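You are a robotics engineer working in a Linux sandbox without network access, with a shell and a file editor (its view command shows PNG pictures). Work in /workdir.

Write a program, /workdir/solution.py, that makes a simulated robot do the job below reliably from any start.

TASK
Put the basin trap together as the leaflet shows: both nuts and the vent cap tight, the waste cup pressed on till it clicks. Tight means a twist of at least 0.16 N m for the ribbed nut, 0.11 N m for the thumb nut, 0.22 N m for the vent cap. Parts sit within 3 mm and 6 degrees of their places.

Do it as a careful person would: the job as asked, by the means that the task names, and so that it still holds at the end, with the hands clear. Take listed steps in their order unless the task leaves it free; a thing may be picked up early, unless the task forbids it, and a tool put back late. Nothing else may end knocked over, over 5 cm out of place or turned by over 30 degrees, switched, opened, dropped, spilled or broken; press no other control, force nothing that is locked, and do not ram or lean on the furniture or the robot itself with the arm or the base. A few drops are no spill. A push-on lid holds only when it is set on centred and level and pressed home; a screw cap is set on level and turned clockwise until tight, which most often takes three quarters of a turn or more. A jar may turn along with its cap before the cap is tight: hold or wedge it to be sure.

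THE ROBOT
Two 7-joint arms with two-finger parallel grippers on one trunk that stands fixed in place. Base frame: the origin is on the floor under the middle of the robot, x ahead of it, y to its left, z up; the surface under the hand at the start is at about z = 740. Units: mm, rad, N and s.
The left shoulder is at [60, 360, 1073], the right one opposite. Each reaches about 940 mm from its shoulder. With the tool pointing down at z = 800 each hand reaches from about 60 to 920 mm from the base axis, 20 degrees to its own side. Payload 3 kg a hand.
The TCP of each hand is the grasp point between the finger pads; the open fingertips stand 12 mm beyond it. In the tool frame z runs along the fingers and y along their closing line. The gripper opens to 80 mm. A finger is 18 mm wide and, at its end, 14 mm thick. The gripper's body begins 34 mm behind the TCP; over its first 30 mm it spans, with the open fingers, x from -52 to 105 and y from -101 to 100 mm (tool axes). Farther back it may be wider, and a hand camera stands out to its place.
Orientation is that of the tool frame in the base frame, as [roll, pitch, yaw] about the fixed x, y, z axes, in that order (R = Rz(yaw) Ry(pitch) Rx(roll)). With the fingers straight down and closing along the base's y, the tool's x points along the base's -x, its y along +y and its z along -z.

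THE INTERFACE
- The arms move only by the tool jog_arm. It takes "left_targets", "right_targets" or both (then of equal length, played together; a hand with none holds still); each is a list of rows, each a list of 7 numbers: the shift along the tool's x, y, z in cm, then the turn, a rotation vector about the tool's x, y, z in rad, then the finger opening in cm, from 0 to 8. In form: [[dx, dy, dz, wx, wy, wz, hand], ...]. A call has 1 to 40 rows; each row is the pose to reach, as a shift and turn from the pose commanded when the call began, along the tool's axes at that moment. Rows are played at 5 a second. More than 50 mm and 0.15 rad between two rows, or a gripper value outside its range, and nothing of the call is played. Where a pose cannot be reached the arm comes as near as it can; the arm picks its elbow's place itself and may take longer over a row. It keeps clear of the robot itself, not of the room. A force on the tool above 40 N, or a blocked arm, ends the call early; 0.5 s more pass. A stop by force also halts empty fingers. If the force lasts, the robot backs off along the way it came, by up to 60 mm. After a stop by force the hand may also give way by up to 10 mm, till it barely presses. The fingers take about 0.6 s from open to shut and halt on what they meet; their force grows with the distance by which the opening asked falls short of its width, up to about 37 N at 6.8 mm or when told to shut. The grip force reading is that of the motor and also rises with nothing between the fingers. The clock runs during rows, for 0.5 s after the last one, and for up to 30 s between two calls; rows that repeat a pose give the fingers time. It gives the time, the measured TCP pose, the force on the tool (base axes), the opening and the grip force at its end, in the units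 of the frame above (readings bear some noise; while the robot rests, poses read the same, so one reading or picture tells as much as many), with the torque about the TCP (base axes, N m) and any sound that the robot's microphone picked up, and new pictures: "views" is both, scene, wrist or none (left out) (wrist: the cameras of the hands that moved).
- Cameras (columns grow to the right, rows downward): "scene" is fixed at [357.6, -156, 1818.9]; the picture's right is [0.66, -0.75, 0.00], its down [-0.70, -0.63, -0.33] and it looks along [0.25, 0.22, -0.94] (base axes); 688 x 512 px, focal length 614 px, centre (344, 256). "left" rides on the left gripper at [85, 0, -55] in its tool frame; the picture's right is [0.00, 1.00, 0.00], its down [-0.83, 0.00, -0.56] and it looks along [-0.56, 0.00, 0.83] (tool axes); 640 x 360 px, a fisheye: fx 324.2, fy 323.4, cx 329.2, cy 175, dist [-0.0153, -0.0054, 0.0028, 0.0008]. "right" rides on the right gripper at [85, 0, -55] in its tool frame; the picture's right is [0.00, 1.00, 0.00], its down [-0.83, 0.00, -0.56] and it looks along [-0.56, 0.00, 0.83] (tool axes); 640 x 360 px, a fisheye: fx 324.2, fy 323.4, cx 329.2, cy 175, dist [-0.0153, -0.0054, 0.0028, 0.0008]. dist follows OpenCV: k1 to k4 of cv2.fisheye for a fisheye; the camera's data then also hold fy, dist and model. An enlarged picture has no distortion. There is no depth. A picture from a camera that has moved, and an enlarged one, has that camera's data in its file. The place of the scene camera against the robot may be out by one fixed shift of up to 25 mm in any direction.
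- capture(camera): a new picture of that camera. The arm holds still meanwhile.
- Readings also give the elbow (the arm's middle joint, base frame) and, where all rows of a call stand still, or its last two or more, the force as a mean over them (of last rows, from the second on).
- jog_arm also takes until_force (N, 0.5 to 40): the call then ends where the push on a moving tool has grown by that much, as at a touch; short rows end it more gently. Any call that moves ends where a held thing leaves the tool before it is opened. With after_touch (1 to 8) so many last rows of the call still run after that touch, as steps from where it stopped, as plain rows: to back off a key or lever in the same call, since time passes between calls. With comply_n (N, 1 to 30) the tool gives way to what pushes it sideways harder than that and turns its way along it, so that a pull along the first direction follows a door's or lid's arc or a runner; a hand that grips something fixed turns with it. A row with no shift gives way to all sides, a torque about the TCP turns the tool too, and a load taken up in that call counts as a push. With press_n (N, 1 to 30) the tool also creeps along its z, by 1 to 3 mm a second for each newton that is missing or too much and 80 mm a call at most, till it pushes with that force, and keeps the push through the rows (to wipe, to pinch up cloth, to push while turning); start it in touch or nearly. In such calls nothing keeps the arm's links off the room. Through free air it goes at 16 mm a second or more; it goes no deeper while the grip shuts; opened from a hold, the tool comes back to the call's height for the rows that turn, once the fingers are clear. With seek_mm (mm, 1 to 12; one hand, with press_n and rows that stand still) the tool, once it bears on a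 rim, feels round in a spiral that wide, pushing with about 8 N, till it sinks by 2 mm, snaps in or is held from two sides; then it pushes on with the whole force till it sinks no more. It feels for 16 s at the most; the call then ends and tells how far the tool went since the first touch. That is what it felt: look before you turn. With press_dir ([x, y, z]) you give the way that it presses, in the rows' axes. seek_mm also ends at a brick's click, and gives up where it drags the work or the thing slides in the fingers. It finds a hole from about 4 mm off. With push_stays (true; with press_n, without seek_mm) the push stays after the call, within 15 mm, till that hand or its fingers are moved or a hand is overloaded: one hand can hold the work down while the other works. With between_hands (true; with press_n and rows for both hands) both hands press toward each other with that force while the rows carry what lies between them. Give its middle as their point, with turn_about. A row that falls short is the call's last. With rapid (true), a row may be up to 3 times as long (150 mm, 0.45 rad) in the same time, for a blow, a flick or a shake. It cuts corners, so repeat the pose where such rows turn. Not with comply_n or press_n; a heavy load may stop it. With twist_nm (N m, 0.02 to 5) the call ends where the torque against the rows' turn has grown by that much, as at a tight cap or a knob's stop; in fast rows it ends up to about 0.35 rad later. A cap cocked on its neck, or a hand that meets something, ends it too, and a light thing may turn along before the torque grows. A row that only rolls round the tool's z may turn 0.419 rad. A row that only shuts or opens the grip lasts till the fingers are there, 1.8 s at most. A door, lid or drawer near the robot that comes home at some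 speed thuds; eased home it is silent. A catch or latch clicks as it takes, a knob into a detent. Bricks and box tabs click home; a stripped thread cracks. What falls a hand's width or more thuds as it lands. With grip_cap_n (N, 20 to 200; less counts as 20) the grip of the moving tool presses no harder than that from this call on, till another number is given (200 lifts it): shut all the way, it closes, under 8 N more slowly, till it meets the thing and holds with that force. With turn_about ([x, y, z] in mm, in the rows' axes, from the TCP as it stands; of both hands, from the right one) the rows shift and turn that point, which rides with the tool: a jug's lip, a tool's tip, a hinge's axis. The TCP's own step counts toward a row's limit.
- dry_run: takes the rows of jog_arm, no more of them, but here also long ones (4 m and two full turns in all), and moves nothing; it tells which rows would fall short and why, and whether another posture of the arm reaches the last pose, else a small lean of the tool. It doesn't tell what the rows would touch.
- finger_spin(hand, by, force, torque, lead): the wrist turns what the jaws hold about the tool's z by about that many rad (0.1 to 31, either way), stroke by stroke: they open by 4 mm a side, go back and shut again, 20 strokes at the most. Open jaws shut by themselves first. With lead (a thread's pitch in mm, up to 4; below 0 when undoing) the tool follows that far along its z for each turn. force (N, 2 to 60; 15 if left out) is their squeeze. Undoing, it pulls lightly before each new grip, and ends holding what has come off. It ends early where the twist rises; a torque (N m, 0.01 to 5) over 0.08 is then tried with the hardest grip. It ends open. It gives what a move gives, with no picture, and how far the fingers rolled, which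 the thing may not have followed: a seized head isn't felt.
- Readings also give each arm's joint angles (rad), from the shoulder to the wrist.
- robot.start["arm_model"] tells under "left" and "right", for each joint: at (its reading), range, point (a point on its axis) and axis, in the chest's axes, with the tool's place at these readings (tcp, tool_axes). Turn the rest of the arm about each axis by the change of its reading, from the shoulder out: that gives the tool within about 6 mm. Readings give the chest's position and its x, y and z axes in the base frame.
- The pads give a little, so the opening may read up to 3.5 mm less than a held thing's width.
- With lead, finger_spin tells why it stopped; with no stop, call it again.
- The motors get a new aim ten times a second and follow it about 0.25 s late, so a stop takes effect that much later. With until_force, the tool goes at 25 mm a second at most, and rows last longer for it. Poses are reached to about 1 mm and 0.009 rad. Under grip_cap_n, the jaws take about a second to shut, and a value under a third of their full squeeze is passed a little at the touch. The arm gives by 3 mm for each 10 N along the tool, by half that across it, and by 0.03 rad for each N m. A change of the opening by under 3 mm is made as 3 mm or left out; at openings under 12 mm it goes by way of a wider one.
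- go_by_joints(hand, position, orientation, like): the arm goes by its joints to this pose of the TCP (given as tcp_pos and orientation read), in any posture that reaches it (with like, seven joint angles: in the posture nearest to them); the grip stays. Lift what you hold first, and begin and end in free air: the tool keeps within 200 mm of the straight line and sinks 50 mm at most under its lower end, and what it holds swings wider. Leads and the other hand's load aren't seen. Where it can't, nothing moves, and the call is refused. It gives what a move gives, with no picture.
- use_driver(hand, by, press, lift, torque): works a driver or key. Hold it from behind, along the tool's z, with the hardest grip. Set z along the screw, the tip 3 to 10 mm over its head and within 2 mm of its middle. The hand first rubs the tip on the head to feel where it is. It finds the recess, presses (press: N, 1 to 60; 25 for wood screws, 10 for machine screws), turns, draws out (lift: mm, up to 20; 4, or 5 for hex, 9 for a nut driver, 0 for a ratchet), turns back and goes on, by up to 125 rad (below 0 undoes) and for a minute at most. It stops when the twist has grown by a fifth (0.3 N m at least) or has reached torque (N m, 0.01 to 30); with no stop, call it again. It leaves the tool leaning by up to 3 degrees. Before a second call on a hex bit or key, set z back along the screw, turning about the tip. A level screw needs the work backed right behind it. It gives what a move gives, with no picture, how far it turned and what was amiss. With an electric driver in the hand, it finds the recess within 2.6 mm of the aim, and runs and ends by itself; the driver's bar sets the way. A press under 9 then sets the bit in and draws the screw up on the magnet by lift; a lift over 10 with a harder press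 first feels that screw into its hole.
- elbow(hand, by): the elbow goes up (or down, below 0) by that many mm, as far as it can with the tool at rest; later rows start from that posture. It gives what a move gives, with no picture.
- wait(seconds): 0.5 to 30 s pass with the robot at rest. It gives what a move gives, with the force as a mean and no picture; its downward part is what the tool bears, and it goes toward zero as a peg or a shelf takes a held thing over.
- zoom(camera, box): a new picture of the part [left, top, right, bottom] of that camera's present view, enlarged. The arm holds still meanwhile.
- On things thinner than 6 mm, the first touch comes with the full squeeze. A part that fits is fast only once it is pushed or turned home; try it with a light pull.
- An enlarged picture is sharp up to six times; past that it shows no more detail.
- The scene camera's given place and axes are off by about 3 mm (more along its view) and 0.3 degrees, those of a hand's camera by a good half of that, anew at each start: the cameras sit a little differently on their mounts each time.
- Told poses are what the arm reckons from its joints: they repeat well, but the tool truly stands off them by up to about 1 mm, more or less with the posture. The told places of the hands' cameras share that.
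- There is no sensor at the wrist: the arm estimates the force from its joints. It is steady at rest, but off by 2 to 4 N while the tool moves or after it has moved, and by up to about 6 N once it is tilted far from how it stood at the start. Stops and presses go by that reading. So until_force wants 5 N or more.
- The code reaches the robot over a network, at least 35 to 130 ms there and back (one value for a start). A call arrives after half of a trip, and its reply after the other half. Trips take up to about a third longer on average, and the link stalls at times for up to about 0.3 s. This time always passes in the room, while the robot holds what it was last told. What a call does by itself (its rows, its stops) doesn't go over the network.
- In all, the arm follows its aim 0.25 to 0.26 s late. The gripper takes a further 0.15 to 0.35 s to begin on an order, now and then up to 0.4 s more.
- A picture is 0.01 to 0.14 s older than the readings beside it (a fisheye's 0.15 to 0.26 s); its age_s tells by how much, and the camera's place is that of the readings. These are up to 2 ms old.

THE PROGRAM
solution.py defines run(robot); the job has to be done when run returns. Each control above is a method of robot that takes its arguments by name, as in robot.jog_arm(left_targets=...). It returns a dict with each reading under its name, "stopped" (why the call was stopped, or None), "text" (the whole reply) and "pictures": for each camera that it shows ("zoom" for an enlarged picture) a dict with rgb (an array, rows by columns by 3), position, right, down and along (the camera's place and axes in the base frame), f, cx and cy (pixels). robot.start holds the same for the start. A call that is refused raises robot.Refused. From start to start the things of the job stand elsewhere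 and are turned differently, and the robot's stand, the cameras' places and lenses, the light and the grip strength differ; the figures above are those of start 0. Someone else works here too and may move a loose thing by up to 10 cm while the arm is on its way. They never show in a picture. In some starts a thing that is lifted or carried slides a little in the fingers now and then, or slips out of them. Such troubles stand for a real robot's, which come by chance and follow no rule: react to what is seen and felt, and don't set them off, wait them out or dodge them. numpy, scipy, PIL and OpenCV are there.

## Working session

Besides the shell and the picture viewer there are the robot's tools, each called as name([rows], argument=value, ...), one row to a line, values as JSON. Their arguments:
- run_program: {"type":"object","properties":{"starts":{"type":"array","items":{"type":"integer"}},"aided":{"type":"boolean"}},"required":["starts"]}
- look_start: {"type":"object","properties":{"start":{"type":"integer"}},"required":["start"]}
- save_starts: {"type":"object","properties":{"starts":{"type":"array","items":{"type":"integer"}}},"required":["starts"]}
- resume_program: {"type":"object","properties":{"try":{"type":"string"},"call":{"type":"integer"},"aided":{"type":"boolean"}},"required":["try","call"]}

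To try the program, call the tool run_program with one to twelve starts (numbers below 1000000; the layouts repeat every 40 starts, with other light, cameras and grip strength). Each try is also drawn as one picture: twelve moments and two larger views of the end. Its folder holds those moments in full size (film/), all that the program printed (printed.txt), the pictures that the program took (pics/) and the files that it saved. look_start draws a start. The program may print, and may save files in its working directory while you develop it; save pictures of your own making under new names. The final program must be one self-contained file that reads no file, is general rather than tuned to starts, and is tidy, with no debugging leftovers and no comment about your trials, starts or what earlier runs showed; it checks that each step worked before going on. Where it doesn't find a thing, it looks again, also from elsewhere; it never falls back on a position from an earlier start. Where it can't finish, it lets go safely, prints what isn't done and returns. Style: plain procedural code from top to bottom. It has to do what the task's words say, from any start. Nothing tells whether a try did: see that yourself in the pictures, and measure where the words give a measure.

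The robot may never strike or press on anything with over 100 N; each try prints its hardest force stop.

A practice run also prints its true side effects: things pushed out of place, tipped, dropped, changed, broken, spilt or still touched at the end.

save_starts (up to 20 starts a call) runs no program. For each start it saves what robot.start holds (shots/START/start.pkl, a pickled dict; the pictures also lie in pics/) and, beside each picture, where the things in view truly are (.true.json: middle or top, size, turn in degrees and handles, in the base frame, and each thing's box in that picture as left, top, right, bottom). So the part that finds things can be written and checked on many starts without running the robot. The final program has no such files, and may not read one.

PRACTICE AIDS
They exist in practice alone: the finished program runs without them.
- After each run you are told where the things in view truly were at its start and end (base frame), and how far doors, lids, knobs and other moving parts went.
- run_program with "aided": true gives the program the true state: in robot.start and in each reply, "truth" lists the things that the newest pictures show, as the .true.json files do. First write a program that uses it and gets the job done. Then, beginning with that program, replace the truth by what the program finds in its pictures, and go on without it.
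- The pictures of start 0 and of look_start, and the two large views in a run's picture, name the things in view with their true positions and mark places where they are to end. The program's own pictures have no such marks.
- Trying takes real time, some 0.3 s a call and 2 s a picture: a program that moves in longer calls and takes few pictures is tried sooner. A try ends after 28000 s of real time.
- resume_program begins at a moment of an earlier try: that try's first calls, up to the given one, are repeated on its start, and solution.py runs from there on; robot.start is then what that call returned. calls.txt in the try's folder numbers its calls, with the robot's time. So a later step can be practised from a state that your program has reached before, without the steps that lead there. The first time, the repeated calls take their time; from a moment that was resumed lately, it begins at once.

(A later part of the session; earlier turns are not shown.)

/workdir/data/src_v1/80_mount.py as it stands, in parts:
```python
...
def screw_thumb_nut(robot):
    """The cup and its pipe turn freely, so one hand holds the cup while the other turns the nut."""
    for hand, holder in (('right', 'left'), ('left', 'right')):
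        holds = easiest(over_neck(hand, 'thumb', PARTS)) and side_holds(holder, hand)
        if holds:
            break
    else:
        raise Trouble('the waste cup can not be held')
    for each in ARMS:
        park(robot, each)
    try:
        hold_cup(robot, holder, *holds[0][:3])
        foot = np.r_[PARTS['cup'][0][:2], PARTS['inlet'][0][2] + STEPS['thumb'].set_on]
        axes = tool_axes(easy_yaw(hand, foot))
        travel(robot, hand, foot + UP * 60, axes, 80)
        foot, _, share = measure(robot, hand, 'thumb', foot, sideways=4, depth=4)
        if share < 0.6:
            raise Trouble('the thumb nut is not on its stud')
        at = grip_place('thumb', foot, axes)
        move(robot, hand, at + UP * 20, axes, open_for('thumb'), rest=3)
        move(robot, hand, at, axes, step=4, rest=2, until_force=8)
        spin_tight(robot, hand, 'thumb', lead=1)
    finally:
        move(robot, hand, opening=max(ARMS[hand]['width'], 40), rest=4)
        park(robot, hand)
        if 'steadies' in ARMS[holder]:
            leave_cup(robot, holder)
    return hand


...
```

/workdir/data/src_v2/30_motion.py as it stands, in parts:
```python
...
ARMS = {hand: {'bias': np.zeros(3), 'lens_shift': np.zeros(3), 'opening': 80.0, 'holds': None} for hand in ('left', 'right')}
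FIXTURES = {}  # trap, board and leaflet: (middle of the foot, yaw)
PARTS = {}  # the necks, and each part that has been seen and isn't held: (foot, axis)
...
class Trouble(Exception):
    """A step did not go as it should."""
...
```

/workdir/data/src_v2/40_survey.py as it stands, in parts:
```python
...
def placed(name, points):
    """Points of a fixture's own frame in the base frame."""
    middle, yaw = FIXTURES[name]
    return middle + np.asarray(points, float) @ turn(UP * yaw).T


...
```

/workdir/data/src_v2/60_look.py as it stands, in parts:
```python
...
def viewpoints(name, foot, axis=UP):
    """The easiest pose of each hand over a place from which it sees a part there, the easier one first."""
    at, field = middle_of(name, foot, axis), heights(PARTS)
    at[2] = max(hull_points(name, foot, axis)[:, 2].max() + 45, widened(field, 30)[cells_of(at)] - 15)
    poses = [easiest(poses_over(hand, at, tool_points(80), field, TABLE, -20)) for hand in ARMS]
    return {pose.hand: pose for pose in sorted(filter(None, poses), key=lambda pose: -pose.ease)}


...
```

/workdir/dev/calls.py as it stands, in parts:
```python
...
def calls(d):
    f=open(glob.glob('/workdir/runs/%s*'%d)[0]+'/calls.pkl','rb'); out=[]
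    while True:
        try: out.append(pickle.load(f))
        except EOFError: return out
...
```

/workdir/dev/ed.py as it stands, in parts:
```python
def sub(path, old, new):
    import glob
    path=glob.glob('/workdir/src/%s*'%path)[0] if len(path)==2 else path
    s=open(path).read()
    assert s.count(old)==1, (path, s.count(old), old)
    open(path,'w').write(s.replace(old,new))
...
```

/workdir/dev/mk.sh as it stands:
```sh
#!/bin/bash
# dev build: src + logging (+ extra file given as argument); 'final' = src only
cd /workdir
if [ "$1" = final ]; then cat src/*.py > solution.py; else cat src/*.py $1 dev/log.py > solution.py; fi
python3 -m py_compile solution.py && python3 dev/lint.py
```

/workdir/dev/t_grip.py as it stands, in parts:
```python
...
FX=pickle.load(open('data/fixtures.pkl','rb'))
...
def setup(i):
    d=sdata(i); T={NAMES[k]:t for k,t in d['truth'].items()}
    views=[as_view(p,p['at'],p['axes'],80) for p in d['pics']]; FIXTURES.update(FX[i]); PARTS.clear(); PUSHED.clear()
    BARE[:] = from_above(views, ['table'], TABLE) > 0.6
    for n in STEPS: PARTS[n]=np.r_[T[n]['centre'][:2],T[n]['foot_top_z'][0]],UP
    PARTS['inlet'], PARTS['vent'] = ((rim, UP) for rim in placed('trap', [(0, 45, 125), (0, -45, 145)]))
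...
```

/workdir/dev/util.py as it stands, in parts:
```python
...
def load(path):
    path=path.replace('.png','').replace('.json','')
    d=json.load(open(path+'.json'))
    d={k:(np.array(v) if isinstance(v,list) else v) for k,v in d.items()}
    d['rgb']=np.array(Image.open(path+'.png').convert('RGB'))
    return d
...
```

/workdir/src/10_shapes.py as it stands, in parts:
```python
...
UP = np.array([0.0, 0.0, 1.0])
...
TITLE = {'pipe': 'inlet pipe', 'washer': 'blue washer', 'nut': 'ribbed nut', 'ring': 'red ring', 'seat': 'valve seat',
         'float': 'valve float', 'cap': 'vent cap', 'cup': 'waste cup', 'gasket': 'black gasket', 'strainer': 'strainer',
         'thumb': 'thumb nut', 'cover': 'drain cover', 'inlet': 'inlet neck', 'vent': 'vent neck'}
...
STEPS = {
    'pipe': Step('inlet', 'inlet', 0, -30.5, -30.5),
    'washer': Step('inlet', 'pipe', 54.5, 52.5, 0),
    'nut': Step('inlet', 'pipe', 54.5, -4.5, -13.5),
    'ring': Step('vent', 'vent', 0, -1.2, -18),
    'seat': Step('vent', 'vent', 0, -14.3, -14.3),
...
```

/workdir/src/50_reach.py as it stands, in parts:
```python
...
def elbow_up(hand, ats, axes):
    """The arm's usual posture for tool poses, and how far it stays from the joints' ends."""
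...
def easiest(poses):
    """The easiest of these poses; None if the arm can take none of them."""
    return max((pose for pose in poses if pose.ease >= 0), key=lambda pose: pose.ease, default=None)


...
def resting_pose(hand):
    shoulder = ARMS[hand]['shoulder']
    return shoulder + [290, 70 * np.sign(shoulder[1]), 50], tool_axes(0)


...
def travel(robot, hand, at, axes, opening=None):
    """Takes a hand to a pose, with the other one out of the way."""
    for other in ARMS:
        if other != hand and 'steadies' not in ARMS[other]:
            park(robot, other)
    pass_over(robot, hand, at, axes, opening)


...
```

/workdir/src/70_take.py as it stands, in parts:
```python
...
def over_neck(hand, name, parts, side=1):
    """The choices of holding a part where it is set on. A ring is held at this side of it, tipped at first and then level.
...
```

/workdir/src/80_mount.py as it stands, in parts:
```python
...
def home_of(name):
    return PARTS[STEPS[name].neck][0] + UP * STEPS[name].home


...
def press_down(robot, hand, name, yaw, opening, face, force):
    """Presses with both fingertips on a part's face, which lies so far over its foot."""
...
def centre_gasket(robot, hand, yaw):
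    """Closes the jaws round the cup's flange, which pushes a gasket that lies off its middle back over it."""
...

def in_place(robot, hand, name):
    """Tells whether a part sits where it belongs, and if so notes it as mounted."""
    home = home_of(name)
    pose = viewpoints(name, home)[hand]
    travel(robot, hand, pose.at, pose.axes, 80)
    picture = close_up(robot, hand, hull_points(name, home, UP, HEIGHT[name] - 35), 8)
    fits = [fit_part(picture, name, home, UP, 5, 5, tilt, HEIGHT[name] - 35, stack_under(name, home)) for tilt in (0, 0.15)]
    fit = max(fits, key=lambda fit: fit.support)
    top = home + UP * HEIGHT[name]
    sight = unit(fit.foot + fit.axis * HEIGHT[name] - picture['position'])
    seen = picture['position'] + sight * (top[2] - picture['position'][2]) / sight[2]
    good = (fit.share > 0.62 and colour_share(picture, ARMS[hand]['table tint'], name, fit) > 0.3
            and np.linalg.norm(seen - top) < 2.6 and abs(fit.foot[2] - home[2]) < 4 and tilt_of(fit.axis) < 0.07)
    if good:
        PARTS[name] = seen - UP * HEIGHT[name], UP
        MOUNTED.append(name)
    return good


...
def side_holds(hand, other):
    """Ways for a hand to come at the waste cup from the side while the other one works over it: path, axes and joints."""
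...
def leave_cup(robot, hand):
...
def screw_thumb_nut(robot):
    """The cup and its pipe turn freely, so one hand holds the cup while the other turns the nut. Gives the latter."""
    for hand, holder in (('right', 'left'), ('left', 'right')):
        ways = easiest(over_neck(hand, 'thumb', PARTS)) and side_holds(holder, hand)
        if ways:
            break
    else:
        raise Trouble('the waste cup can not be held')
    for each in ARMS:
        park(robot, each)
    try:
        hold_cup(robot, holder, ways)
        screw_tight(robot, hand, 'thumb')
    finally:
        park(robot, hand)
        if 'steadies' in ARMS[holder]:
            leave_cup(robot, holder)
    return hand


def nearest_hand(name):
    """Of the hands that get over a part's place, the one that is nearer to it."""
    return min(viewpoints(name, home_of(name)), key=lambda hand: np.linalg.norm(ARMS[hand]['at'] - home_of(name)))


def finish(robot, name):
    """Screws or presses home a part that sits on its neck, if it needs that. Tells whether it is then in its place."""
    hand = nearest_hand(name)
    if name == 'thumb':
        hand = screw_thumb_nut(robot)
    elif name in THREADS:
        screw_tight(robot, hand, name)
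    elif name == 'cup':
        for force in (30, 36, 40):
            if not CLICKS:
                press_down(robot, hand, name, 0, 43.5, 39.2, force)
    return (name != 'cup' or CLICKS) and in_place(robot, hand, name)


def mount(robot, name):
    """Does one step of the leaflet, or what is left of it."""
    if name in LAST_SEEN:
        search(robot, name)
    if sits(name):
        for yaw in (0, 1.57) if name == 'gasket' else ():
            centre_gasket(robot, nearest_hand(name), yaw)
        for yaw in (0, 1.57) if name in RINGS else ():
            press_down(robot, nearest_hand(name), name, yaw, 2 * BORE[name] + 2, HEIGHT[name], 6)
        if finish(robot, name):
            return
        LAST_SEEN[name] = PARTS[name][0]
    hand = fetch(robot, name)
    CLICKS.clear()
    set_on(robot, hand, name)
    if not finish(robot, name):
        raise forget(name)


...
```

```bash
cd /workdir; grep -E "^\[(31[0-9]|32[0-4]|33[5-9]|34[0-7]|36[0-9]|37[0-2]|38[5-9]|39[0-5]|40[5-9]|41[0-9]) " runs/042_start123/log.txt | grep -v "FIT.*examine" | cut -c1-210; ls runs/042_start123/fit_08[0-9]*jpg runs/042_start123/fit_10[0-3]*jpg
```

```text
[311 t846]   -> (array([ 410.05, -145.22,  752.  ]), array([ 0.,  0., -1.]))
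[311 t846] == bring thumb
[315 t881]   FIT 72 aim_at thumb [ 409.68 -146.51  752.93] d(tool) [1.6 0.1 0.5] tilt [-44.9   0.1] up 180 share 0.97 sup 48 col 0.85 
[316 t883] take<bring  r [ 410.5 -145.7  770.3] w 46.6 F [ 0.4 -0.6  0. ]  
[317 t885] take<bring  r [ 411.  -145.4  756.5] w 46.6 F [-0.1 -1.   0.2] {'until_force': 8} 
[318 t886] take<bring  r [ 411.  -145.4  756.5] w 23.6 F [-0.3 -0.4 -0.4]  
[319 t888] take<bring  r [ 410.5 -145.7  780.7] w 23.6 F [-0.4 -1.  -0.9]  
[322 t898] put_down<bring  r [425.2 -49.4 755.5] w 23.6 F [-0.7 -0.1 -1.8] {'until_force': 6} ['TOUCH']
[323 t900] let_go<put_down  r [425.3 -49.3 755.5] w 36.4 F [-0.7  0.  -1.3]  
[324 t902] let_go<put_down  r [425.3 -49.6 794.7] w 36.4 F [-0.9  0.3 -0.2]  
[324 t902]   -> True
[324 t902] == search thumb
[337 t941]   -> (array([422.9 , -46.76, 752.31]), array([-0.53,  0.85, -0.  ]))
[337 t941] == bring thumb
[341 t965] raise_elbow<travel elbow r [418.6 -38.9 794.4] w 46.6 F [1.2 0.3 1.7] {'by': 200} ['right hand out of reach, approached as far as the arm can: row 1']
[342 t965]   FIT 83 aim_at thumb [422.72 -47.16 750.67] d(tool) [-1.   0.4  1.3] tilt [-36.9   0.6] up 86 share 0.76 sup 17 col 0.94  true [420.0, -43.0, 753.0] tilt 90
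[343 t967] take<bring  r [416.8 -39.2 782.8] w 46.6 F [1.5 0.4 1.2]  
[344 t969] take<bring  r [416.9 -38.8 756.2] w 46.6 F [0.7 1.1 0.2] {'until_force': 8} 
[345 t970] take<bring  r [416.9 -38.6 756.4] w 23.8 F [ 1.  -0.1 -0.3]  
[346 t972] take<bring  r [416.6 -39.  781.1] w 23.8 F [1.7 0.4 0. ]  
[347 t975] travel<put_down  r [421.6 -41.7 797.9] w 0.0 F [-1.4  0.  -0.9]  ['stopped in row 12 (right hand): the held thing left the tool; the commanded pose is now the measured one']
[347 t975] !! TROUBLE in bring the thumb nut slipped out of the fingers
[347 t975] !! TROUBLE in mount the thumb nut slipped out of the fingers
[347 t975] == mount thumb
[347 t975] == search thumb
[360 t1012]   -> (array([473.34, -78.74, 752.  ]), array([ 0.,  0., -1.]))
[360 t1012] == bring thumb
[363 t1040] raise_elbow<travel elbow r [471.9 -78.5 782.7] w 46.9 F [0.9 0.8 1. ] {'by': 200} ['right hand out of reach, approached as far as the arm can: row 1']
[364 t1040]   FIT 90 aim_at thumb [474.45 -78.79 753.01] d(tool) [ 1.3 -0.7  0. ] tilt [-44.9  -0.1] up 180 share 0.98 sup 49 col 0.87 
[365 t1041] take<bring  r [472.7 -78.  770.1] w 46.9 F [0.9 0.5 0.8]  
[366 t1043] take<bring  r [472.6 -77.9 755.9] w 46.9 F [ 1.6 -0.8  0.3] {'until_force': 8} 
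[367 t1044] take<bring  r [472.8 -78.4 756.1] w 23.4 F [ 0.5  1.1 -0.1]  
[368 t1046] take<bring  r [472.8 -78.5 781.4] w 23.4 F [ 0.8  1.  -1.2]  
[370 t1054] put_down<bring  r [425.5 -49.2 755.8] w 23.4 F [-1.8 -0.7 -1. ] {'until_force': 6} ['TOUCH']
[371 t1056] let_go<put_down  r [425.5 -49.2 755.8] w 36.4 F [-1.7 -0.8 -1. ]  
[372 t1058] let_go<put_down  r [425.2 -49.4 794.8] w 36.4 F [-1.4  0.1 -1.3]  
[372 t1058]   -> True
[372 t1058] == search thumb
[386 t1098]   -> (array([426.64, -45.16, 752.31]), array([-0.53,  0.85, -0.  ]))
[386 t1098] == bring thumb
[390 t1119]   FIT 101 aim_at thumb [426.51 -45.82 750.71] d(tool) [-0.8  0.5  1.5] tilt [-37.3   0. ] up 86 share 0.73 sup 17 col 0.92  true [424.0, -41.0, 753.0] tilt 90
[391 t1121] take<bring  r [420.2 -38.5 783.2] w 46.6 F [0.8 0.2 0.8]  
[392 t1123] take<bring  r [421.2 -38.1 756.4] w 46.6 F [1.1 0.  0.4] {'until_force': 8} 
[393 t1124] take<bring  r [420.9 -37.5 756.6] w 23.8 F [ 0.3 -0.4  1.1]  
[394 t1126] take<bring  r [420.6 -37.5 781.6] w 23.8 F [ 1.8  0.4 -0.5]  
[395 t1129] travel<put_down  r [421.9 -40.3 787. ] w 0.0 F [-0.5 -0.2 -0.5]  ['stopped in row 11 (right hand): the held thing left the tool; the commanded pose is now the measured one']
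[395 t1129] !! TROUBLE in bring the thumb nut slipped out of the fingers
[395 t1129] !! TROUBLE in mount the thumb nut slipped out of the fingers
[395 t1129] == mount thumb
[395 t1129] == search thumb
[406 t1162]   -> thumb[441, -51, 740]0.79 cover[569, -330, 740]0.85
[409 t1176]   -> (array([439.55, -51.09, 740.  ]), array([0., 0., 1.]))
[412 t1184]   FIT 108 aim_at thumb [439.43 -50.87 739.91] d(tool) [ 0.2 -0.1  0.1] tilt [0.  0.1] up 0 share 0.98 sup 44 col 0.89  true [440.0, -52.0, 746.0] tilt 0
[413 t1186] take<fetch  l [439.5 -51.5 770.5] w 38.9 F [-1.6  0.4 -0.5]  
[414 t1188] take<fetch  l [439.6 -51.3 754.8] w 38.9 F [-0.7  1.  -0.3] {'until_force': 8} 
[415 t1190] take<fetch  l [439.7 -51.  754.6] w 23.6 F [-1.1  1.3 -0.6]  
[416 t1191] take<fetch  l [439.5 -50.5 780.1] w 23.6 F [-0.5  1.  -1.8]  
[419 t1197]   FIT 109 check_load thumb [ 589.89  -35.03 1007.  ] d(tool) [-0.2 -0.5  0.2] tilt [ 0.1 -0.3] up 0 share 0.98 sup 31 col 0.90  true [591.0, -36.0, 1013.0] tilt 0
runs/042_start123/fit_080_thumb.jpg
runs/042_start123/fit_081_thumb.jpg
runs/042_start123/fit_082_thumb.jpg
runs/042_start123/fit_083_thumb.jpg
runs/042_start123/fit_084_thumb.jpg
runs/042_start123/fit_085_thumb.jpg
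runs/042_start123/fit_086_thumb.jpg
runs/042_start123/fit_087_thumb.jpg
runs/042_start123/fit_088_thumb.jpg
runs/042_start123/fit_089_thumb.jpg
runs/042_start123/fit_100_thumb.jpg
runs/042_start123/fit_101_thumb.jpg
runs/042_start123/fit_102_thumb.jpg
runs/042_start123/fit_103_thumb.jpg
```

```bash
cd /workdir; python3 - <<'EOF'
import pickle,numpy as np
np.set_printoptions(suppress=True,precision=2,linewidth=200)
fh=open('runs/042_start123/calls.pkl','rb')
while True:
    try: n,name,who,k,r=pickle.load(fh)
    except Exception: break
    if 343<=n<=347 or 391<=n<=395:
        rows=k.get('right_targets')
        print(n,name,who,np.array(r['right_tcp_pos']),np.array(r['right_orientation']),r['right_width'],r['right_grip_force'],r['stopped'])
        if n in(347,395): print(np.array(rows))
EOF
```

```text
343 jog_arm take<bring [416.8 -39.2 782.8] [-3.14 -0.8  -1.01] 46.6 0.0 None
344 jog_arm take<bring [416.9 -38.8 756.2] [-3.14 -0.8  -1.01] 46.6 0.2 None
345 jog_arm take<bring [416.9 -38.6 756.4] [ 3.14 -0.8  -1.01] 23.8 44.8 None
346 jog_arm take<bring [416.6 -39.  781.1] [ 3.13 -0.8  -1.  ] 23.8 45.0 None
347 jog_arm travel<put_down [421.6 -41.7 797.9] [-3.14  0.27 -0.48] 0.0 34.1 stopped in row 12 (right hand): the held thing left the tool; the commanded pose is now the measured one
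[[ 0.   -0.01  0.04  0.03 -0.09 -0.03  0.  ]
 [ 0.03 -0.03  0.07  0.06 -0.18 -0.07  0.  ]
 [ 0.06 -0.05  0.1   0.08 -0.28 -0.11  0.  ]
 [ 0.08 -0.07  0.13  0.1  -0.37 -0.15  0.  ]
 [ 0.11 -0.1   0.15  0.12 -0.46 -0.19  0.  ]
 [ 0.14 -0.12  0.18  0.14 -0.55 -0.23  0.  ]
 [ 0.17 -0.14  0.21  0.15 -0.64 -0.28  0.  ]
 [ 0.19 -0.16  0.24  0.16 -0.73 -0.33  0.  ]
 [ 0.22 -0.19  0.26  0.16 -0.82 -0.38  0.  ]
 [ 0.25 -0.21  0.29  0.16 -0.91 -0.43  0.  ]
 [ 0.8  -0.23 -0.19  0.15 -0.99 -0.49  0.  ]
 [ 1.96 -0.24 -1.27  0.14 -1.08 -0.54  0.  ]
 [ 1.99 -0.26 -1.24  0.13 -1.16 -0.6   0.  ]
 [ 1.99 -0.26 -1.24  0.13 -1.16 -0.6   0.  ]
 [ 0.99 -0.27 -0.27  0.13 -1.16 -0.6   0.  ]
 [-0.01 -0.28  0.7   0.13 -1.16 -0.6   0.  ]
 [-0.01 -0.28  0.7   0.13 -1.16 -0.6   0.  ]
 [-0.01 -0.28  0.7   0.13 -1.16 -0.6   0.  ]
 [-0.01 -0.28  0.7   0.13 -1.16 -0.6   0.  ]]
391 jog_arm take<bring [420.2 -38.5 783.2] [ 3.14 -0.8  -1.  ] 46.6 0.1 None
392 jog_arm take<bring [421.2 -38.1 756.4] [-3.13 -0.8  -1.01] 46.6 0.0 None
393 jog_arm take<bring [420.9 -37.5 756.6] [ 3.14 -0.8  -1.  ] 23.8 45.4 None
394 jog_arm take<bring [420.6 -37.5 781.6] [ 3.14 -0.8  -1.  ] 23.8 45.2 None
395 jog_arm travel<put_down [421.9 -40.3 787. ] [ 3.14  0.2  -0.53] 0.0 32.4 stopped in row 11 (right hand): the held thing left the tool; the commanded pose is now the measured one
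[[ 0.02  0.    0.01  0.03 -0.09 -0.03  0.  ]
 [ 0.04  0.01  0.04  0.06 -0.18 -0.07  0.  ]
 [ 0.07  0.02  0.06  0.08 -0.28 -0.11  0.  ]
 [ 0.09  0.03  0.09  0.1  -0.37 -0.15  0.  ]
 [ 0.11  0.04  0.11  0.12 -0.46 -0.19  0.  ]
 [ 0.14  0.04  0.14  0.13 -0.55 -0.23  0.  ]
 [ 0.16  0.05  0.16  0.14 -0.64 -0.28  0.  ]
 [ 0.18  0.06  0.18  0.15 -0.73 -0.33  0.  ]
 [ 0.21  0.07  0.21  0.15 -0.82 -0.38  0.  ]
 [ 0.23  0.07  0.23  0.15 -0.91 -0.43  0.  ]
 [ 0.74  0.08 -0.22  0.15 -1.   -0.49  0.  ]
 [ 1.91  0.09 -1.3   0.14 -1.08 -0.54  0.  ]
 [ 1.93  0.1  -1.27  0.12 -1.17 -0.6   0.  ]
 [ 1.93  0.1  -1.27  0.12 -1.17 -0.6   0.  ]
 [ 0.92  0.1  -0.29  0.12 -1.17 -0.6   0.  ]
 [-0.09  0.1   0.68  0.12 -1.17 -0.6   0.  ]
 [-0.09  0.1   0.68  0.12 -1.17 -0.6   0.  ]
 [-0.09  0.1   0.68  0.12 -1.17 -0.6   0.  ]
 [-0.09  0.1   0.68  0.12 -1.17 -0.6   0.  ]]
```

```bash
cd /workdir; python3 - <<'EOF'
import pickle,numpy as np,glob
np.set_printoptions(suppress=True,precision=2,linewidth=200)
for f in sorted(glob.glob('runs/0[34]*/calls.pkl')):
    fh=open(f,'rb'); prev=None; last=None
    while True:
        try: n,name,who,k,r=pickle.load(fh)
        except Exception: break
        h=k.get('hand') or ('left' if 'left_targets' in k else 'right')
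        if 'grip_cap_n' in k and 'take' in who:
            last=(n,r['time_s'],who,h,np.array(r[h+'_tcp_pos']),np.array(r[h+'_orientation']),r[h+'_width'],r[h+'_grip_force'])
            if abs(r[h+'_orientation'][1])>0.1: print(f[5:18],'grip',*last)
        if 'left the tool' in str(r['stopped']):
            print(f[5:18],'   LOST',n,who,'dt %.1f'%(r['time_s']-last[1]),'w %.1f'%last[6],'pitch %.2f'%last[5][1],np.array(r[h+'_tcp_pos']),np.array(r[h+'_orientation']),r['stopped'][:18])
EOF
```

```text
030_start40/c grip 56 158.1 take<bring left [627.7 146.  776.5] [3.14 0.6  2.49] 10.4 34.6
030_start40/c    LOST 204 travel<set_on dt 2.9 w 45.4 pitch -0.01 [ 495.8 -212.1  815. ] [3.14 0.   1.43] stopped in row 1 (
030_start40/c    LOST 297 travel<set_on dt 4.1 w 14.8 pitch -0.00 [681.2 285.4 916.1] [3.13 0.01 2.25] stopped in row 7 (
030_start58/c grip 60 164.2 take<bring right [ 814.6 -140.   776.7] [-3.14  0.3  -2.23] 10.8 36.2
030_start58/c    LOST 110 travel<set_on dt 2.9 w 5.1 pitch 0.00 [787.2 255.3 902.7] [ 3.14  0.   -2.49] stopped in row 4 (
032_start40/c grip 61 163.6 take<bring left [627.9 144.6 777.9] [-3.14  0.6   2.5 ] 10.4 34.7
032_start58/c grip 66 168.4 take<bring right [ 814.6 -140.4  776.3] [-3.14  0.29 -2.23] 10.8 35.4
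032_start58/c grip 93 233.8 take<bring left [933.1 242.6 783. ] [ 3.13 -0.7  -0.11] 55.9 36.3
032_start58/c    LOST 399 travel<set_on dt 3.0 w 52.1 pitch -0.00 [675.4 -13.6 880.7] [-3.14  0.01  2.81] stopped in row 4 (
033_start40/c grip 104 266.2 take<bring left [653.4 541.3 770.4] [ 3.14 -0.6   1.74] 54.6 35.0
033_start40/c grip 360 968.5 take<bring right [470.6   2.1 756. ] [-3.14 -0.4  -1.06] 14.6 34.5
033_start40/c grip 387 1037.0 take<bring right [510.7 -74.2 756.8] [-3.14  0.5  -0.25] 14.2 35.0
033_start40/c grip 467 1203.0 take<bring left [495.2  33.6 756.9] [-3.14  0.5   2.04] 51.4 34.7
034_start40/c grip 87 226.5 take<drop right [ 552.3 -301.8  759.9] [ 3.13  0.4  -2.24] 52.2 35.1
034_start40/c grip 127 331.1 take<drop left [674.9 412.3 776.1] [-3.14  0.4   2.44] 14.4 35.1
034_start40/c grip 472 1183.8 take<bring left [499.  194.4 758.9] [-3.14  0.2  -2.35] 30.4 34.9
034_start40/c grip 542 1362.3 take<bring right [ 617.8 -131.4  761.4] [ 3.14  0.59 -1.97] 45.8 34.6
034_start40/c grip 565 1423.3 take<bring left [ 550.2 -134.2  760.6] [ 3.14 -1.    0.73] 44.8 34.8
034_start40/c grip 589 1492.6 take<bring left [ 532.1 -125.   764.6] [ 3.13 -1.    0.37] 44.8 35.1
034_start40/c grip 637 1606.5 take<bring left [573.   79.6 759.6] [-3.14  0.2   2.26] 31.4 35.2
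034_start40/c grip 661 1665.9 take<bring right [503.1 201.1 759. ] [-3.14 -0.8  -0.18] 30.8 35.1
035_start40/c grip 87 225.9 take<drop right [ 551.8 -302.2  760.4] [-3.14  0.4  -2.23] 52.0 34.9
035_start40/c    LOST 89 travel<drop dt 9.0 w 52.0 pitch 0.40 [ 603.3 -269.   792.4] [ 3.12 -1.45  1.93] stopped in row 34 
036_start40/c grip 117 295.1 take<bring left [621.8 153.8 756.4] [-3.14 -0.7  -0.02] 6.0 21.2
036_start40/c grip 199 445.1 take<fetch left [617.5  35.3 761. ] [-3.13  0.28 -3.11] 7.6 25.2
036_start40/c grip 215 483.1 take<drop right [ 551.8 -302.   759.8] [-3.14  0.4  -2.23] 52.2 35.2
036_start40/c grip 235 532.5 take<bring right [ 622.3 -279.3  756.5] [-3.14  0.5  -2.88] 52.2 35.1
036_start40/c grip 333 773.6 take<drop left [674.5 411.5 772. ] [3.14 0.3  2.43] 54.0 35.3
036_start40/c    LOST 335 travel<drop dt 3.8 w 54.0 pitch 0.30 [635.6 442.9 802.5] [-3.14 -0.33  3.06] stopped in row 10 
037_start47/c grip 58 148.1 take<bring right [ 528.9 -400.5  771.4] [ 3.14  0.6  -1.78] 31.3 28.9
037_start50/c grip 58 143.6 take<bring right [ 482.5 -261.9  776.4] [-3.13  0.4  -2.13] 10.5 39.6
037_start50/c    LOST 289 travel<set_on dt 4.3 w 23.5 pitch 0.01 [436.4 -71.1 979.1] [-3.14 -0.01 -2.63] stopped in row 4 (
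038_start42/c grip 62 152.5 take<bring left [636.6 -20.4 769.6] [ 3.14 -0.29 -3.01] 30.8 31.0
038_start42/c grip 76 188.7 take<bring right [ 527.8 -196.6  777.2] [ 3.14  0.6  -1.52] 10.6 30.9
038_start46/c grip 59 150.2 take<bring right [ 608.4 -139.8  777.3] [ 3.14  0.7  -2.13] 45.1 40.6
038_start48/c grip 59 151.7 take<bring right [ 834.1 -119.4  775.7] [-3.14  0.3  -2.55] 10.8 49.3
038_start48/c grip 73 189.2 take<bring left [848.2 482.3 783.3] [-3.13  0.4   3.01] 55.7 49.5
038_start49/c grip 61 146.1 take<bring right [ 533.5 -199.9  771.1] [-3.14  0.6  -1.35] 30.2 29.4
038_start51/c grip 58 149.3 take<bring right [536.8 -77.5 777. ] [-3.13  0.7  -2.14] 44.7 42.3
039_start53/c grip 62 161.8 take<bring right [ 693.7 -185.8  756.9] [-3.13  0.5  -2.42] 23.5 38.7
039_start53/c    LOST 64 travel<put_down dt 2.8 w 23.5 pitch 0.50 [ 694.3 -185.5  887.3] [ 3.14  0.5  -2.42] stopped in row 4 (
039_start53/c grip 79 199.4 take<bring right [ 704.8 -212.3  763.3] [-3.13  0.3  -2.63] 21.6 0.0
039_start55/c grip 59 157.5 take<bring right [738.3 -78.3 770.3] [-3.14  0.4  -1.28] 30.4 35.4
039_start83/c grip 72 197.8 take<bring right [ 664.  -104.4  755.4] [-3.14  0.1  -0.29] 23.7 32.9
039_start83/c    LOST 284 travel<set_on dt 2.7 w 24.0 pitch 0.00 [ 450.4 -100.5  862.2] [ 3.14  0.   -2.27] stopped in row 3 (
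039_start98/c grip 65 173.7 take<bring right [ 813.3 -140.2  776.8] [ 3.14  0.4  -2.23] 10.6 47.3
039_start98/c grip 92 239.3 take<bring left [935.5 242.  785.1] [ 3.14 -0.7  -0.1 ] 55.7 48.2
040_start40/c grip 86 218.1 take<drop left [568.6 170.5 756.7] [-3.14  0.5   2.  ] 23.6 35.3
040_start40/c grip 123 301.1 take<drop left [538.1 173.4 757.2] [-3.14  0.5   1.97] 23.8 34.7
040_start40/c grip 156 365.9 take<drop left [538.2 172.1 756.9] [-3.14  0.5   1.98] 23.8 35.2
040_start40/c grip 184 447.1 take<bring right [ 513.  -179.2  756.9] [-3.13 -0.9  -1.99] 23.6 35.3
040_start40/c grip 207 504.9 take<bring left [543.8 175.4 757. ] [3.14 0.5  2.21] 23.4 35.1
040_start40/c    LOST 228 recover<persist dt 2.7 w 23.6 pitch -0.00 [538.7 171.7 819.8] [-3.14  0.    1.99] stopped in row 5 (
040_start40/c    LOST 243 take<fetch dt 1.3 w 23.8 pitch 0.00 [535.6 170.8 779.6] [-3.13  0.    1.98] stopped in row 4 (
042_start120/ grip 61 172.9 take<bring left [629.  146.3 777.5] [3.13 0.6  2.5 ] 10.5 27.4
042_start121/ grip 59 153.2 take<bring right [688.5 -68.1 768.7] [-3.14 -0.1  -0.09] 30.4 39.9
042_start121/    LOST 137 travel<set_on dt 6.3 w 5.2 pitch -0.00 [ 605.8 -122.5  941.9] [3.03 0.   1.62] stopped in row 23 
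042_start122/ grip 58 148.9 take<bring right [636.6 -20.3 770.2] [-3.14 -0.3  -2.99] 30.6 45.9
042_start122/    LOST 62 travel<put_down dt 9.5 w 30.6 pitch -0.30 [ 387.4 -102.1  790.1] [-3.14 -0.3   0.42] stopped in row 10 
042_start122/ grip 80 218.9 take<bring left [ 346.6 -113.6  756.3] [-3.14 -0.9   1.33] 31.2 46.3
042_start122/ grip 94 260.5 take<bring right [ 526.4 -193.8  777. ] [-3.14  0.6  -1.51] 10.5 46.1
042_start122/ grip 208 583.0 take<bring left [ 390.1 -130.   759.6] [3.14 0.3  2.73] 30.9 45.8
042_start123/    LOST 301 travel<set_on dt 2.9 w 23.6 pitch -0.00 [ 448.7 -101.   896.5] [ 3.14  0.   -2.27] stopped in row 4 (
042_start123/ grip 318 886.2 take<bring right [ 411.  -145.4  756.5] [ 3.14 -0.9  -1.8 ] 23.6 44.7
042_start123/ grip 345 970.4 take<bring right [416.9 -38.6 756.4] [ 3.14 -0.8  -1.01] 23.8 44.8
042_start123/    LOST 347 travel<put_down dt 4.5 w 23.8 pitch -0.80 [421.6 -41.7 797.9] [-3.14  0.27 -0.48] stopped in row 12 
042_start123/ grip 367 1044.5 take<bring right [472.8 -78.4 756.1] [-3.13 -0.9  -0.77] 23.4 45.1
042_start123/ grip 393 1124.4 take<bring right [420.9 -37.5 756.6] [ 3.14 -0.8  -1.  ] 23.8 45.4
042_start123/    LOST 395 travel<put_down dt 4.3 w 23.8 pitch -0.80 [421.9 -40.3 787. ] [ 3.14  0.2  -0.53] stopped in row 11 
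042_start125/    LOST 259 take<fetch dt 1.4 w 14.7 pitch 0.00 [680.8 454.3 798.1] [-3.14  0.    2.5 ] stopped in row 4 (
042_start127/    LOST 335 take<fetch dt 1.6 w 51.8 pitch 0.00 [ 406.6 -382.5  781.6] [ 3.14 -0.   -2.42] stopped in row 4 (
042_start130/ grip 59 150.0 take<bring right [ 483.1 -261.   776.9] [-3.14  0.4  -2.12] 10.6 36.3
042_start130/ grip 71 175.4 take<bring right [ 548.6 -231.6  775.2] [-3.14  0.2  -1.43] 44.8 36.4
042_start130/    LOST 254 travel<set_on dt 5.0 w 54.2 pitch 0.01 [507.5  69.5 907.7] [3.13 0.01 1.81] stopped in row 15 
042_start133/ grip 75 205.5 take<bring right [ 696.4 -183.7  757.5] [-3.13  0.5  -2.42] 23.8 31.7
042_start138/ grip 65 180.3 take<bring right [ 813.7 -142.1  777. ] [ 3.14  0.4  -2.24] 10.6 42.1
042_start138/ grip 91 254.1 take<bring left [933.8 240.  783.5] [ 3.14 -0.7  -0.11] 55.9 41.5
042_start53/c grip 76 209.1 take<bring right [ 695.2 -184.5  757.1] [ 3.14  0.5  -2.42] 23.5 38.7
042_start98/c grip 65 178.4 take<bring right [ 814.6 -139.7  776.8] [-3.14  0.4  -2.24] 10.6 48.2
042_start98/c grip 92 251.2 take<bring left [933.9 240.9 782.7] [ 3.14 -0.7  -0.1 ] 55.7 48.1
```

View /workdir/runs/042_start123/fit_083_thumb.jpg

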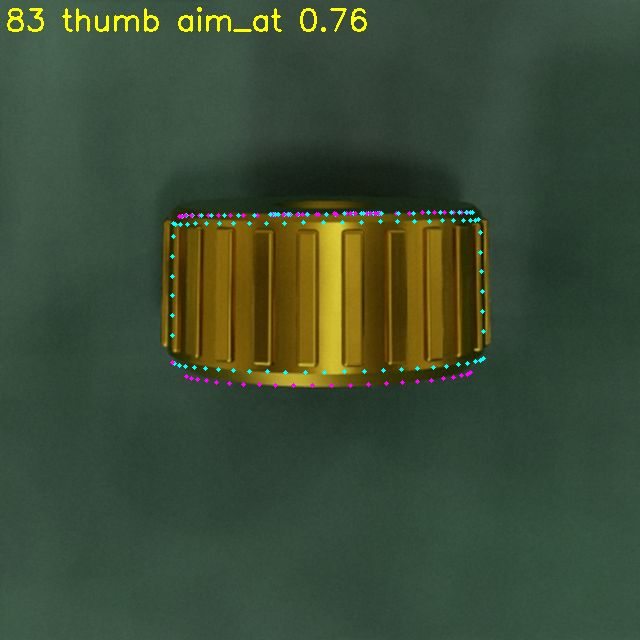

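```bash
cd /workdir; cp -r src data/src_v3; cat dev/ed.py; cat dev/t_grip.py; python3 - <<'EOF'
import sys; sys.path.insert(0,'dev')
from ed import *
sub('80','''def in_place(robot, hand, name):
    """Tells whether a part sits where it belongs, and if so notes it as mounted."""
    home = home_of(name)
    pose = viewpoints(name, home)[hand]
    travel(robot, hand, pose.at, pose.axes, 80)
''','''def nearest_view(name):
    """The pose over a part's place for the hand that is nearer to it, of those that get there."""
    home = home_of(name)
    poses = viewpoints(name, home).values()
    if not poses:
        raise Trouble(f'no hand gets over the place of the {TITLE[name]}')
    return min(poses, key=lambda pose: np.linalg.norm(ARMS[pose.hand]['at'] - home))


def in_place(robot, name):
    """Tells whether a part sits where it belongs, and if so notes it as mounted."""
    home, (hand, at, axes, _) = home_of(name), nearest_view(name)
    travel(robot, hand, at, axes, 80)
''')
sub('80','''def nearest_hand(name):
    """Of the hands that get over a part's place, the one that is nearer to it."""
    return min(viewpoints(name, home_of(name)), key=lambda hand: np.linalg.norm(ARMS[hand]['at'] - home_of(name)))


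''','')
sub('80','''    hand = nearest_hand(name)
    if name == 'thumb':
        hand = screw_thumb_nut(robot)
''','''    hand = nearest_view(name).hand
    if name == 'thumb':
        screw_thumb_nut(robot)
''')
sub('80','in_place(robot, hand, name)','in_place(robot, name)')
sub('80','centre_gasket(robot, nearest_hand(name), yaw)','centre_gasket(robot, nearest_view(name).hand, yaw)')
sub('80','press_down(robot, nearest_hand(name), name','press_down(robot, nearest_view(name).hand, name')
sub('80',''' while the other turns the nut. Gives the latter."""''',''' while the other turns the nut."""''')
sub('80','''            leave_cup(robot, holder)
    return hand
''','''            leave_cup(robot, holder)
''')
EOF
dev/mk.sh; awk 'length>125' src/*.py | wc -l;  awk 'length>130' src/*.py | wc -l; awk 'length>120' src/*.py | wc -l
```

```text
def sub(path, old, new):
    import glob
    path=glob.glob('/workdir/src/%s*'%path)[0] if len(path)==2 else path
    s=open(path).read()
    assert s.count(old)==1, (path, s.count(old), old)
    open(path,'w').write(s.replace(old,new))
def redef(path, name, new):
    """replace the top-level function name by the text new"""
    import glob, re
    path=glob.glob('/workdir/src/%s*'%path)[0]
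    s=open(path).read()
    m=re.search(r'^def %s\(.*?(?=^\S|\Z)'%name, s[s.index('def %s('%name):].replace('def %s('%name,'def %s('%name,1), re.S|re.M)
    a=s.index('def %s('%name); rest=s[a+4:]; e=re.search(r'^\S',rest[rest.index('\n'):],re.M)
    b=a+4+rest.index('\n')+e.start() if e else len(s)
    open(path,'w').write(s[:a]+(new.strip('\n')+'\n\n\n' if new.strip() else '')+s[b:])
import sys,time,pickle; sys.path.insert(0,'dev')
from util import *; import cv2
L=lib('80'); globals().update(L)
np.set_printoptions(suppress=True,linewidth=220,precision=2)
class R: start=pickle.load(open('shots/11/start.pkl','rb'))
read_start(R)
FX=pickle.load(open('data/fixtures.pkl','rb'))
def fake_take(robot,name,g):
    print('[bring %s %s lean %.2f'%(name,g.hand,-np.arcsin(g.axes[2,0])),end=' '); ARMS[g.hand]['holds']=hold_of(name,*PARTS[name],g.at,g.axes); del PARTS[name]
def fake_put(robot,d):
    a=ARMS[d.hand]; h,a['holds']=a['holds'],None; foot=d.at+d.axes@h['foot']; ax=d.axes@h['axis']
    print('->',foot.round(),'tilt %.2f]'%tilt_of(ax),end=' '); PARTS[h['name']]=np.r_[foot[:2],740],UP
def fake_push(robot,place):
    if PUSHED: return False
    PUSHED.append('leaflet'); m,yaw=FIXTURES['leaflet']; sg=np.sign(((place-m)@turn(UP*yaw))[1]); p=placed('leaflet',[0,sg*-120,0]); a=-sg*60/300
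    FIXTURES['leaflet']=p+turn(UP*a)@(m-p),yaw+a; print('[push]',end=' '); return True
L['push_leaflet']=fake_push; L['take']=fake_take; L['put_down']=fake_put
def setup(i):
    d=sdata(i); T={NAMES[k]:t for k,t in d['truth'].items()}
    views=[as_view(p,p['at'],p['axes'],80) for p in d['pics']]; FIXTURES.update(FX[i]); PARTS.clear(); PUSHED.clear()
    BARE[:] = from_above(views, ['table'], TABLE) > 0.6
    for n in STEPS: PARTS[n]=np.r_[T[n]['centre'][:2],T[n]['foot_top_z'][0]],UP
    PARTS['inlet'], PARTS['vent'] = ((rim, UP) for rim in placed('trap', [(0, 45, 125), (0, -45, 145)]))
if __name__=='__main__':
  for i in [int(a) for a in sys.argv[1:]]:
    setup(i); t0=time.time()
    print(i,FIXTURES['trap'][0][:2],end=': ')
    for cur in STEPS: make_handy(None,cur)
    for cur in STEPS:
        g=straight_grip(cur,*PARTS[cur],PARTS)
        if not g:
            if not bring(None,cur,PARTS): print('[%s NO WAY]'%cur,end=' ')
        else:
            h,at,ax,_=g; j,_=elbow_up(h,at[None],ax[None]); sp=within_reach(h,at[None],ax[None])[1]; rm=room(arm_points(h,j,tool_points(open_for(cur)+4)),heights(PARTS,[cur]),PARTS[cur][0][2])
            print('%s:%s%s'%(cur[:4],h[0],'' if rm[0]>=9 and sp[0]>15 else '(room %d spare %d)'%(rm[0],sp[0])),end=' ')
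        if cur=='thumb':
            for h in ARMS: ARMS[h]['joints']=elbow_up(h,*[x[None] for x in resting_pose(h)])[0][0]
            for hand,holder in (('right','left'),('left','right')):
                w=easiest(over_neck(hand,'thumb',PARTS)) and side_holds(holder,hand)
                if w: print('(holder %s %d ways, dir %s)'%(holder,len(w),w[0][1][:,2]),end=' '); break
            else: print('(NO HOLDER)',end=' ')
        PARTS[cur]=home_of(cur),UP
        if not viewpoints(cur,home_of(cur)): print('[NO VIEW]',end=' ')
    print('%.0fs'%(time.time()-t0),flush=True)
unused: []
longest line 138
14
6
48
```

```bash
cd /workdir
cat > dev/t_trap.py <<'EOF'
import sys; sys.path.insert(0,'dev')
from t_grip import *
print(sorted((tuple(int(v) for v in FX[i]['trap'][0][:2])) for i in range(20)))
setup(11)
for n in STEPS: del PARTS[n]
for x in (440,490,590,690,790,840):
  for y in (-280,-230,-130,-80,-30,20,70,120,170):
    FIXTURES['trap']=np.array([x,y,740.]),0.; FIXTURES['board']=np.array([600,700,740.]),0.; FIXTURES['leaflet']=np.array([x+330,y+50,740.]),0.
    PARTS.clear(); PARTS['inlet'], PARTS['vent'] = ((rim, UP) for rim in placed('trap', [(0, 45, 125), (0, -45, 145)]))
    out=[]
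    for cur in STEPS:
        hs=''.join(h[0] for h in ARMS if easiest(over_neck(h,cur,PARTS)))
        if cur=='thumb':
            for h in ARMS: ARMS[h]['joints']=elbow_up(h,*[q[None] for q in resting_pose(h)])[0][0]
            for hand,holder in (('right','left'),('left','right')):
                w=easiest(over_neck(hand,'thumb',PARTS)) and side_holds(holder,hand)
                if w: hs+='(%s%d)'%(holder[0],len(w)); break
            else: hs+='(NO HOLDER)'
        PARTS[cur]=home_of(cur),UP
        out.append('%s:%s%s'%(cur[:4],hs or 'NONE','' if viewpoints(cur,home_of(cur)) else '[NOVIEW]'))
    print(x,y,' '.join(out),flush=True)
EOF
timeout 560 python3 dev/t_trap.py
```

```text
[(489, -79), (537, -229), (537, -28), (540, -28), (588, -28), (591, -79), (591, -79), (591, 71), (591, 71), (591, 119), (639, -25), (639, 23), (639, 122), (642, -28), (687, -31), (687, 71), (690, -28), (690, 71), (738, -28), (786, 71)]
440 -280 pipe:lr wash:lr nut:lr ring:lr seat:lr floa:lr cap:lr cup:lr gask:lr stra:lr thum:lr(l6) cove:lr
440 -230 pipe:lr wash:lr nut:lr ring:lr seat:lr floa:lr cap:lr cup:lr gask:lr stra:lr thum:lr(l6) cove:lr
440 -130 pipe:lr wash:lr nut:lr ring:lr seat:lr floa:lr cap:lr cup:lr gask:lr stra:lr thum:lr(l6) cove:lr
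440 -80 pipe:lr wash:lr nut:lr ring:lr seat:lr floa:lr cap:lr cup:lr gask:lr stra:lr thum:lr(l6) cove:lr
440 -30 pipe:lr wash:lr nut:lr ring:lr seat:lr floa:lr cap:lr cup:lr gask:lr stra:lr thum:lr(l6) cove:lr
440 20 pipe:lr wash:lr nut:lr ring:lr seat:lr floa:lr cap:lr cup:lr gask:lr stra:lr thum:lr(l6) cove:lr
440 70 pipe:lr wash:lr nut:lr ring:lr seat:lr floa:lr cap:lr cup:lr gask:lr stra:lr thum:lr(l6) cove:lr
440 120 pipe:lr wash:lr nut:lr ring:lr seat:lr floa:lr cap:lr cup:lr gask:lr stra:lr thum:lr(l6) cove:lr
440 170 pipe:lr wash:lr nut:lr ring:lr seat:lr floa:lr cap:lr cup:lr gask:lr stra:lr thum:lr(l6) cove:lr
490 -280 pipe:lr wash:lr nut:lr ring:r seat:r floa:r cap:r cup:lr gask:lr stra:lr thum:lr(l6) cove:lr
490 -230 pipe:lr wash:lr nut:lr ring:lr seat:lr floa:lr cap:lr cup:lr gask:lr stra:lr thum:lr(l6) cove:lr
490 -130 pipe:lr wash:lr nut:lr ring:lr seat:lr floa:lr cap:lr cup:lr gask:lr stra:lr thum:lr(l6) cove:lr
490 -80 pipe:lr wash:lr nut:lr ring:lr seat:lr floa:lr cap:lr cup:lr gask:lr stra:lr thum:lr(l6) cove:lr
490 -30 pipe:lr wash:lr nut:lr ring:lr seat:lr floa:lr cap:lr cup:lr gask:lr stra:lr thum:lr(l6) cove:lr
490 20 pipe:lr wash:lr nut:lr ring:lr seat:lr floa:lr cap:lr cup:lr gask:lr stra:lr thum:lr(l6) cove:lr
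490 70 pipe:lr wash:lr nut:lr ring:lr seat:lr floa:lr cap:lr cup:lr gask:lr stra:lr thum:lr(l6) cove:lr
490 120 pipe:lr wash:lr nut:lr ring:lr seat:lr floa:lr cap:lr cup:lr gask:lr stra:lr thum:lr(l6) cove:lr
490 170 pipe:lr wash:lr nut:lr ring:lr seat:lr floa:lr cap:lr cup:lr gask:lr stra:lr thum:lr(l6) cove:lr
590 -280 pipe:lr wash:r nut:lr ring:r seat:r floa:r cap:r cup:r gask:lr stra:r thum:r(l6) cove:r
590 -230 pipe:lr wash:lr nut:lr ring:r seat:r floa:r cap:r cup:lr gask:lr stra:lr thum:lr(l6) cove:lr
590 -130 pipe:lr wash:lr nut:lr ring:lr seat:lr floa:lr cap:lr cup:lr gask:lr stra:lr thum:lr(l6) cove:lr
590 -80 pipe:lr wash:lr nut:lr ring:lr seat:lr floa:lr cap:lr cup:lr gask:lr stra:lr thum:lr(l6) cove:lr
590 -30 pipe:lr wash:lr nut:lr ring:lr seat:lr floa:lr cap:lr cup:lr gask:lr stra:lr thum:lr(l6) cove:lr
590 20 pipe:lr wash:lr nut:lr ring:lr seat:lr floa:lr cap:lr cup:lr gask:lr stra:lr thum:lr(l6) cove:lr
590 70 pipe:lr wash:lr nut:lr ring:lr seat:lr floa:lr cap:lr cup:lr gask:lr stra:lr thum:lr(l6) cove:lr
590 120 pipe:lr wash:lr nut:lr ring:lr seat:lr floa:lr cap:lr cup:lr gask:lr stra:lr thum:lr(l6) cove:lr
590 170 pipe:lr wash:lr nut:lr ring:lr seat:lr floa:lr cap:lr cup:lr gask:lr stra:lr thum:lr(l6) cove:lr
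690 -280 pipe:r wash:r nut:r ring:r seat:r floa:r cap:r cup:r gask:r stra:r thum:r(l6) cove:r
690 -230 pipe:r wash:r nut:r ring:r seat:r floa:r cap:r cup:r gask:r stra:r thum:r(l6) cove:r
690 -130 pipe:lr wash:lr nut:lr ring:r seat:r floa:r cap:r cup:lr gask:lr stra:lr thum:lr(l6) cove:lr
690 -80 pipe:lr wash:lr nut:lr ring:lr seat:lr floa:lr cap:lr cup:lr gask:lr stra:lr thum:lr(l6) cove:lr
690 -30 pipe:lr wash:lr nut:lr ring:lr seat:lr floa:lr cap:lr cup:lr gask:lr stra:lr thum:lr(l6) cove:lr
690 20 pipe:lr wash:lr nut:lr ring:lr seat:lr floa:lr cap:lr cup:lr gask:lr stra:lr thum:lr(l6) cove:lr
690 70 pipe:lr wash:lr nut:lr ring:lr seat:lr floa:lr cap:lr cup:lr gask:lr stra:lr thum:lr(l6) cove:lr
690 120 pipe:l wash:l nut:l ring:lr seat:lr floa:lr cap:lr cup:l gask:l stra:l thum:l(NO HOLDER) cove:l
690 170 pipe:l wash:l nut:l ring:lr seat:lr floa:lr cap:lr cup:l gask:l stra:l thum:l(r1) cove:l
790 -280 pipe:r wash:r nut:r ring:r seat:r floa:r cap:r cup:r gask:r stra:r thum:r(NO HOLDER) cove:r
790 -230 pipe:r wash:r nut:r ring:r seat:r floa:r cap:r cup:r gask:r stra:r thum:r(l6) cove:r
790 -130 pipe:r wash:r nut:r ring:r seat:r floa:r cap:r cup:r gask:r stra:r thum:r(l6) cove:r
790 -80 pipe:r wash:r nut:r ring:r seat:r floa:r cap:r cup:r gask:r stra:r thum:r(l6) cove:r
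790 -30 pipe:l wash:l nut:l ring:r seat:r floa:r cap:r cup:l gask:lr stra:l thum:l(r2) cove:l
790 20 pipe:l wash:l nut:l ring:r seat:r floa:r cap:r cup:l gask:l stra:l thum:l(r1) cove:l
790 70 pipe:l wash:l nut:l ring:l seat:l floa:l cap:l cup:l gask:l stra:l thum:l(r2) cove:l
790 120 pipe:l wash:l nut:l ring:l seat:l floa:l cap:l cup:l gask:l stra:l thum:l(r2) cove:l
790 170 pipe:l wash:l nut:l ring:l seat:l floa:l cap:l cup:l gask:l stra:l thum:l(NO HOLDER) cove:l
840 -280 pipe:r wash:r nut:r ring:r seat:r floa:r cap:r cup:r gask:r stra:r thum:r(NO HOLDER) cove:r
840 -230 pipe:r wash:r nut:r ring:r seat:r floa:r cap:r cup:r gask:r stra:r thum:r(NO HOLDER) cove:r
840 -130 pipe:r[NOVIEW] wash:r[NOVIEW] nut:r[NOVIEW] ring:r seat:r floa:r cap:r cup:r[NOVIEW] gask:r[NOVIEW] stra:r[NOVIEW] thum:r(l6)[NOVIEW] cove:r[NOVIEW]
840 -80 pipe:r[NOVIEW] wash:r[NOVIEW] nut:r[NOVIEW] ring:r seat:r floa:r cap:r cup:r[NOVIEW] gask:lr[NOVIEW] stra:r[NOVIEW] thum:r(l6)[NOVIEW] cove:r[NOVIEW]
840 -30 pipe:l[NOVIEW] wash:l[NOVIEW] nut:l[NOVIEW] ring:r[NOVIEW] seat:r[NOVIEW] floa:r[NOVIEW] cap:r[NOVIEW] cup:l[NOVIEW] gask:lr[NOVIEW] stra:l[NOVIEW] thum:l(r2)[NOVIEW] cove:l[NOVIEW]
840 20 pipe:l[NOVIEW] wash:l[NOVIEW] nut:l[NOVIEW] ring:r[NOVIEW] seat:r[NOVIEW] floa:r[NOVIEW] cap:r[NOVIEW] cup:l[NOVIEW] gask:l[NOVIEW] stra:l[NOVIEW] thum:l(r1)[NOVIEW] cove:l[NOVIEW]
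840 70 pipe:l wash:l nut:l ring:l[NOVIEW] seat:l[NOVIEW] floa:l[NOVIEW] cap:l[NOVIEW] cup:l[NOVIEW] gask:l[NOVIEW] stra:l[NOVIEW] thum:l(r4)[NOVIEW] cove:l[NOVIEW]
840 120 pipe:l wash:l nut:l ring:l[NOVIEW] seat:l[NOVIEW] floa:l[NOVIEW] cap:l[NOVIEW] cup:l gask:l stra:l thum:l(NO HOLDER) cove:l
840 170 pipe:l wash:l nut:l ring:l seat:l floa:l cap:l cup:l gask:l stra:l thum:l(NO HOLDER) cove:l
```

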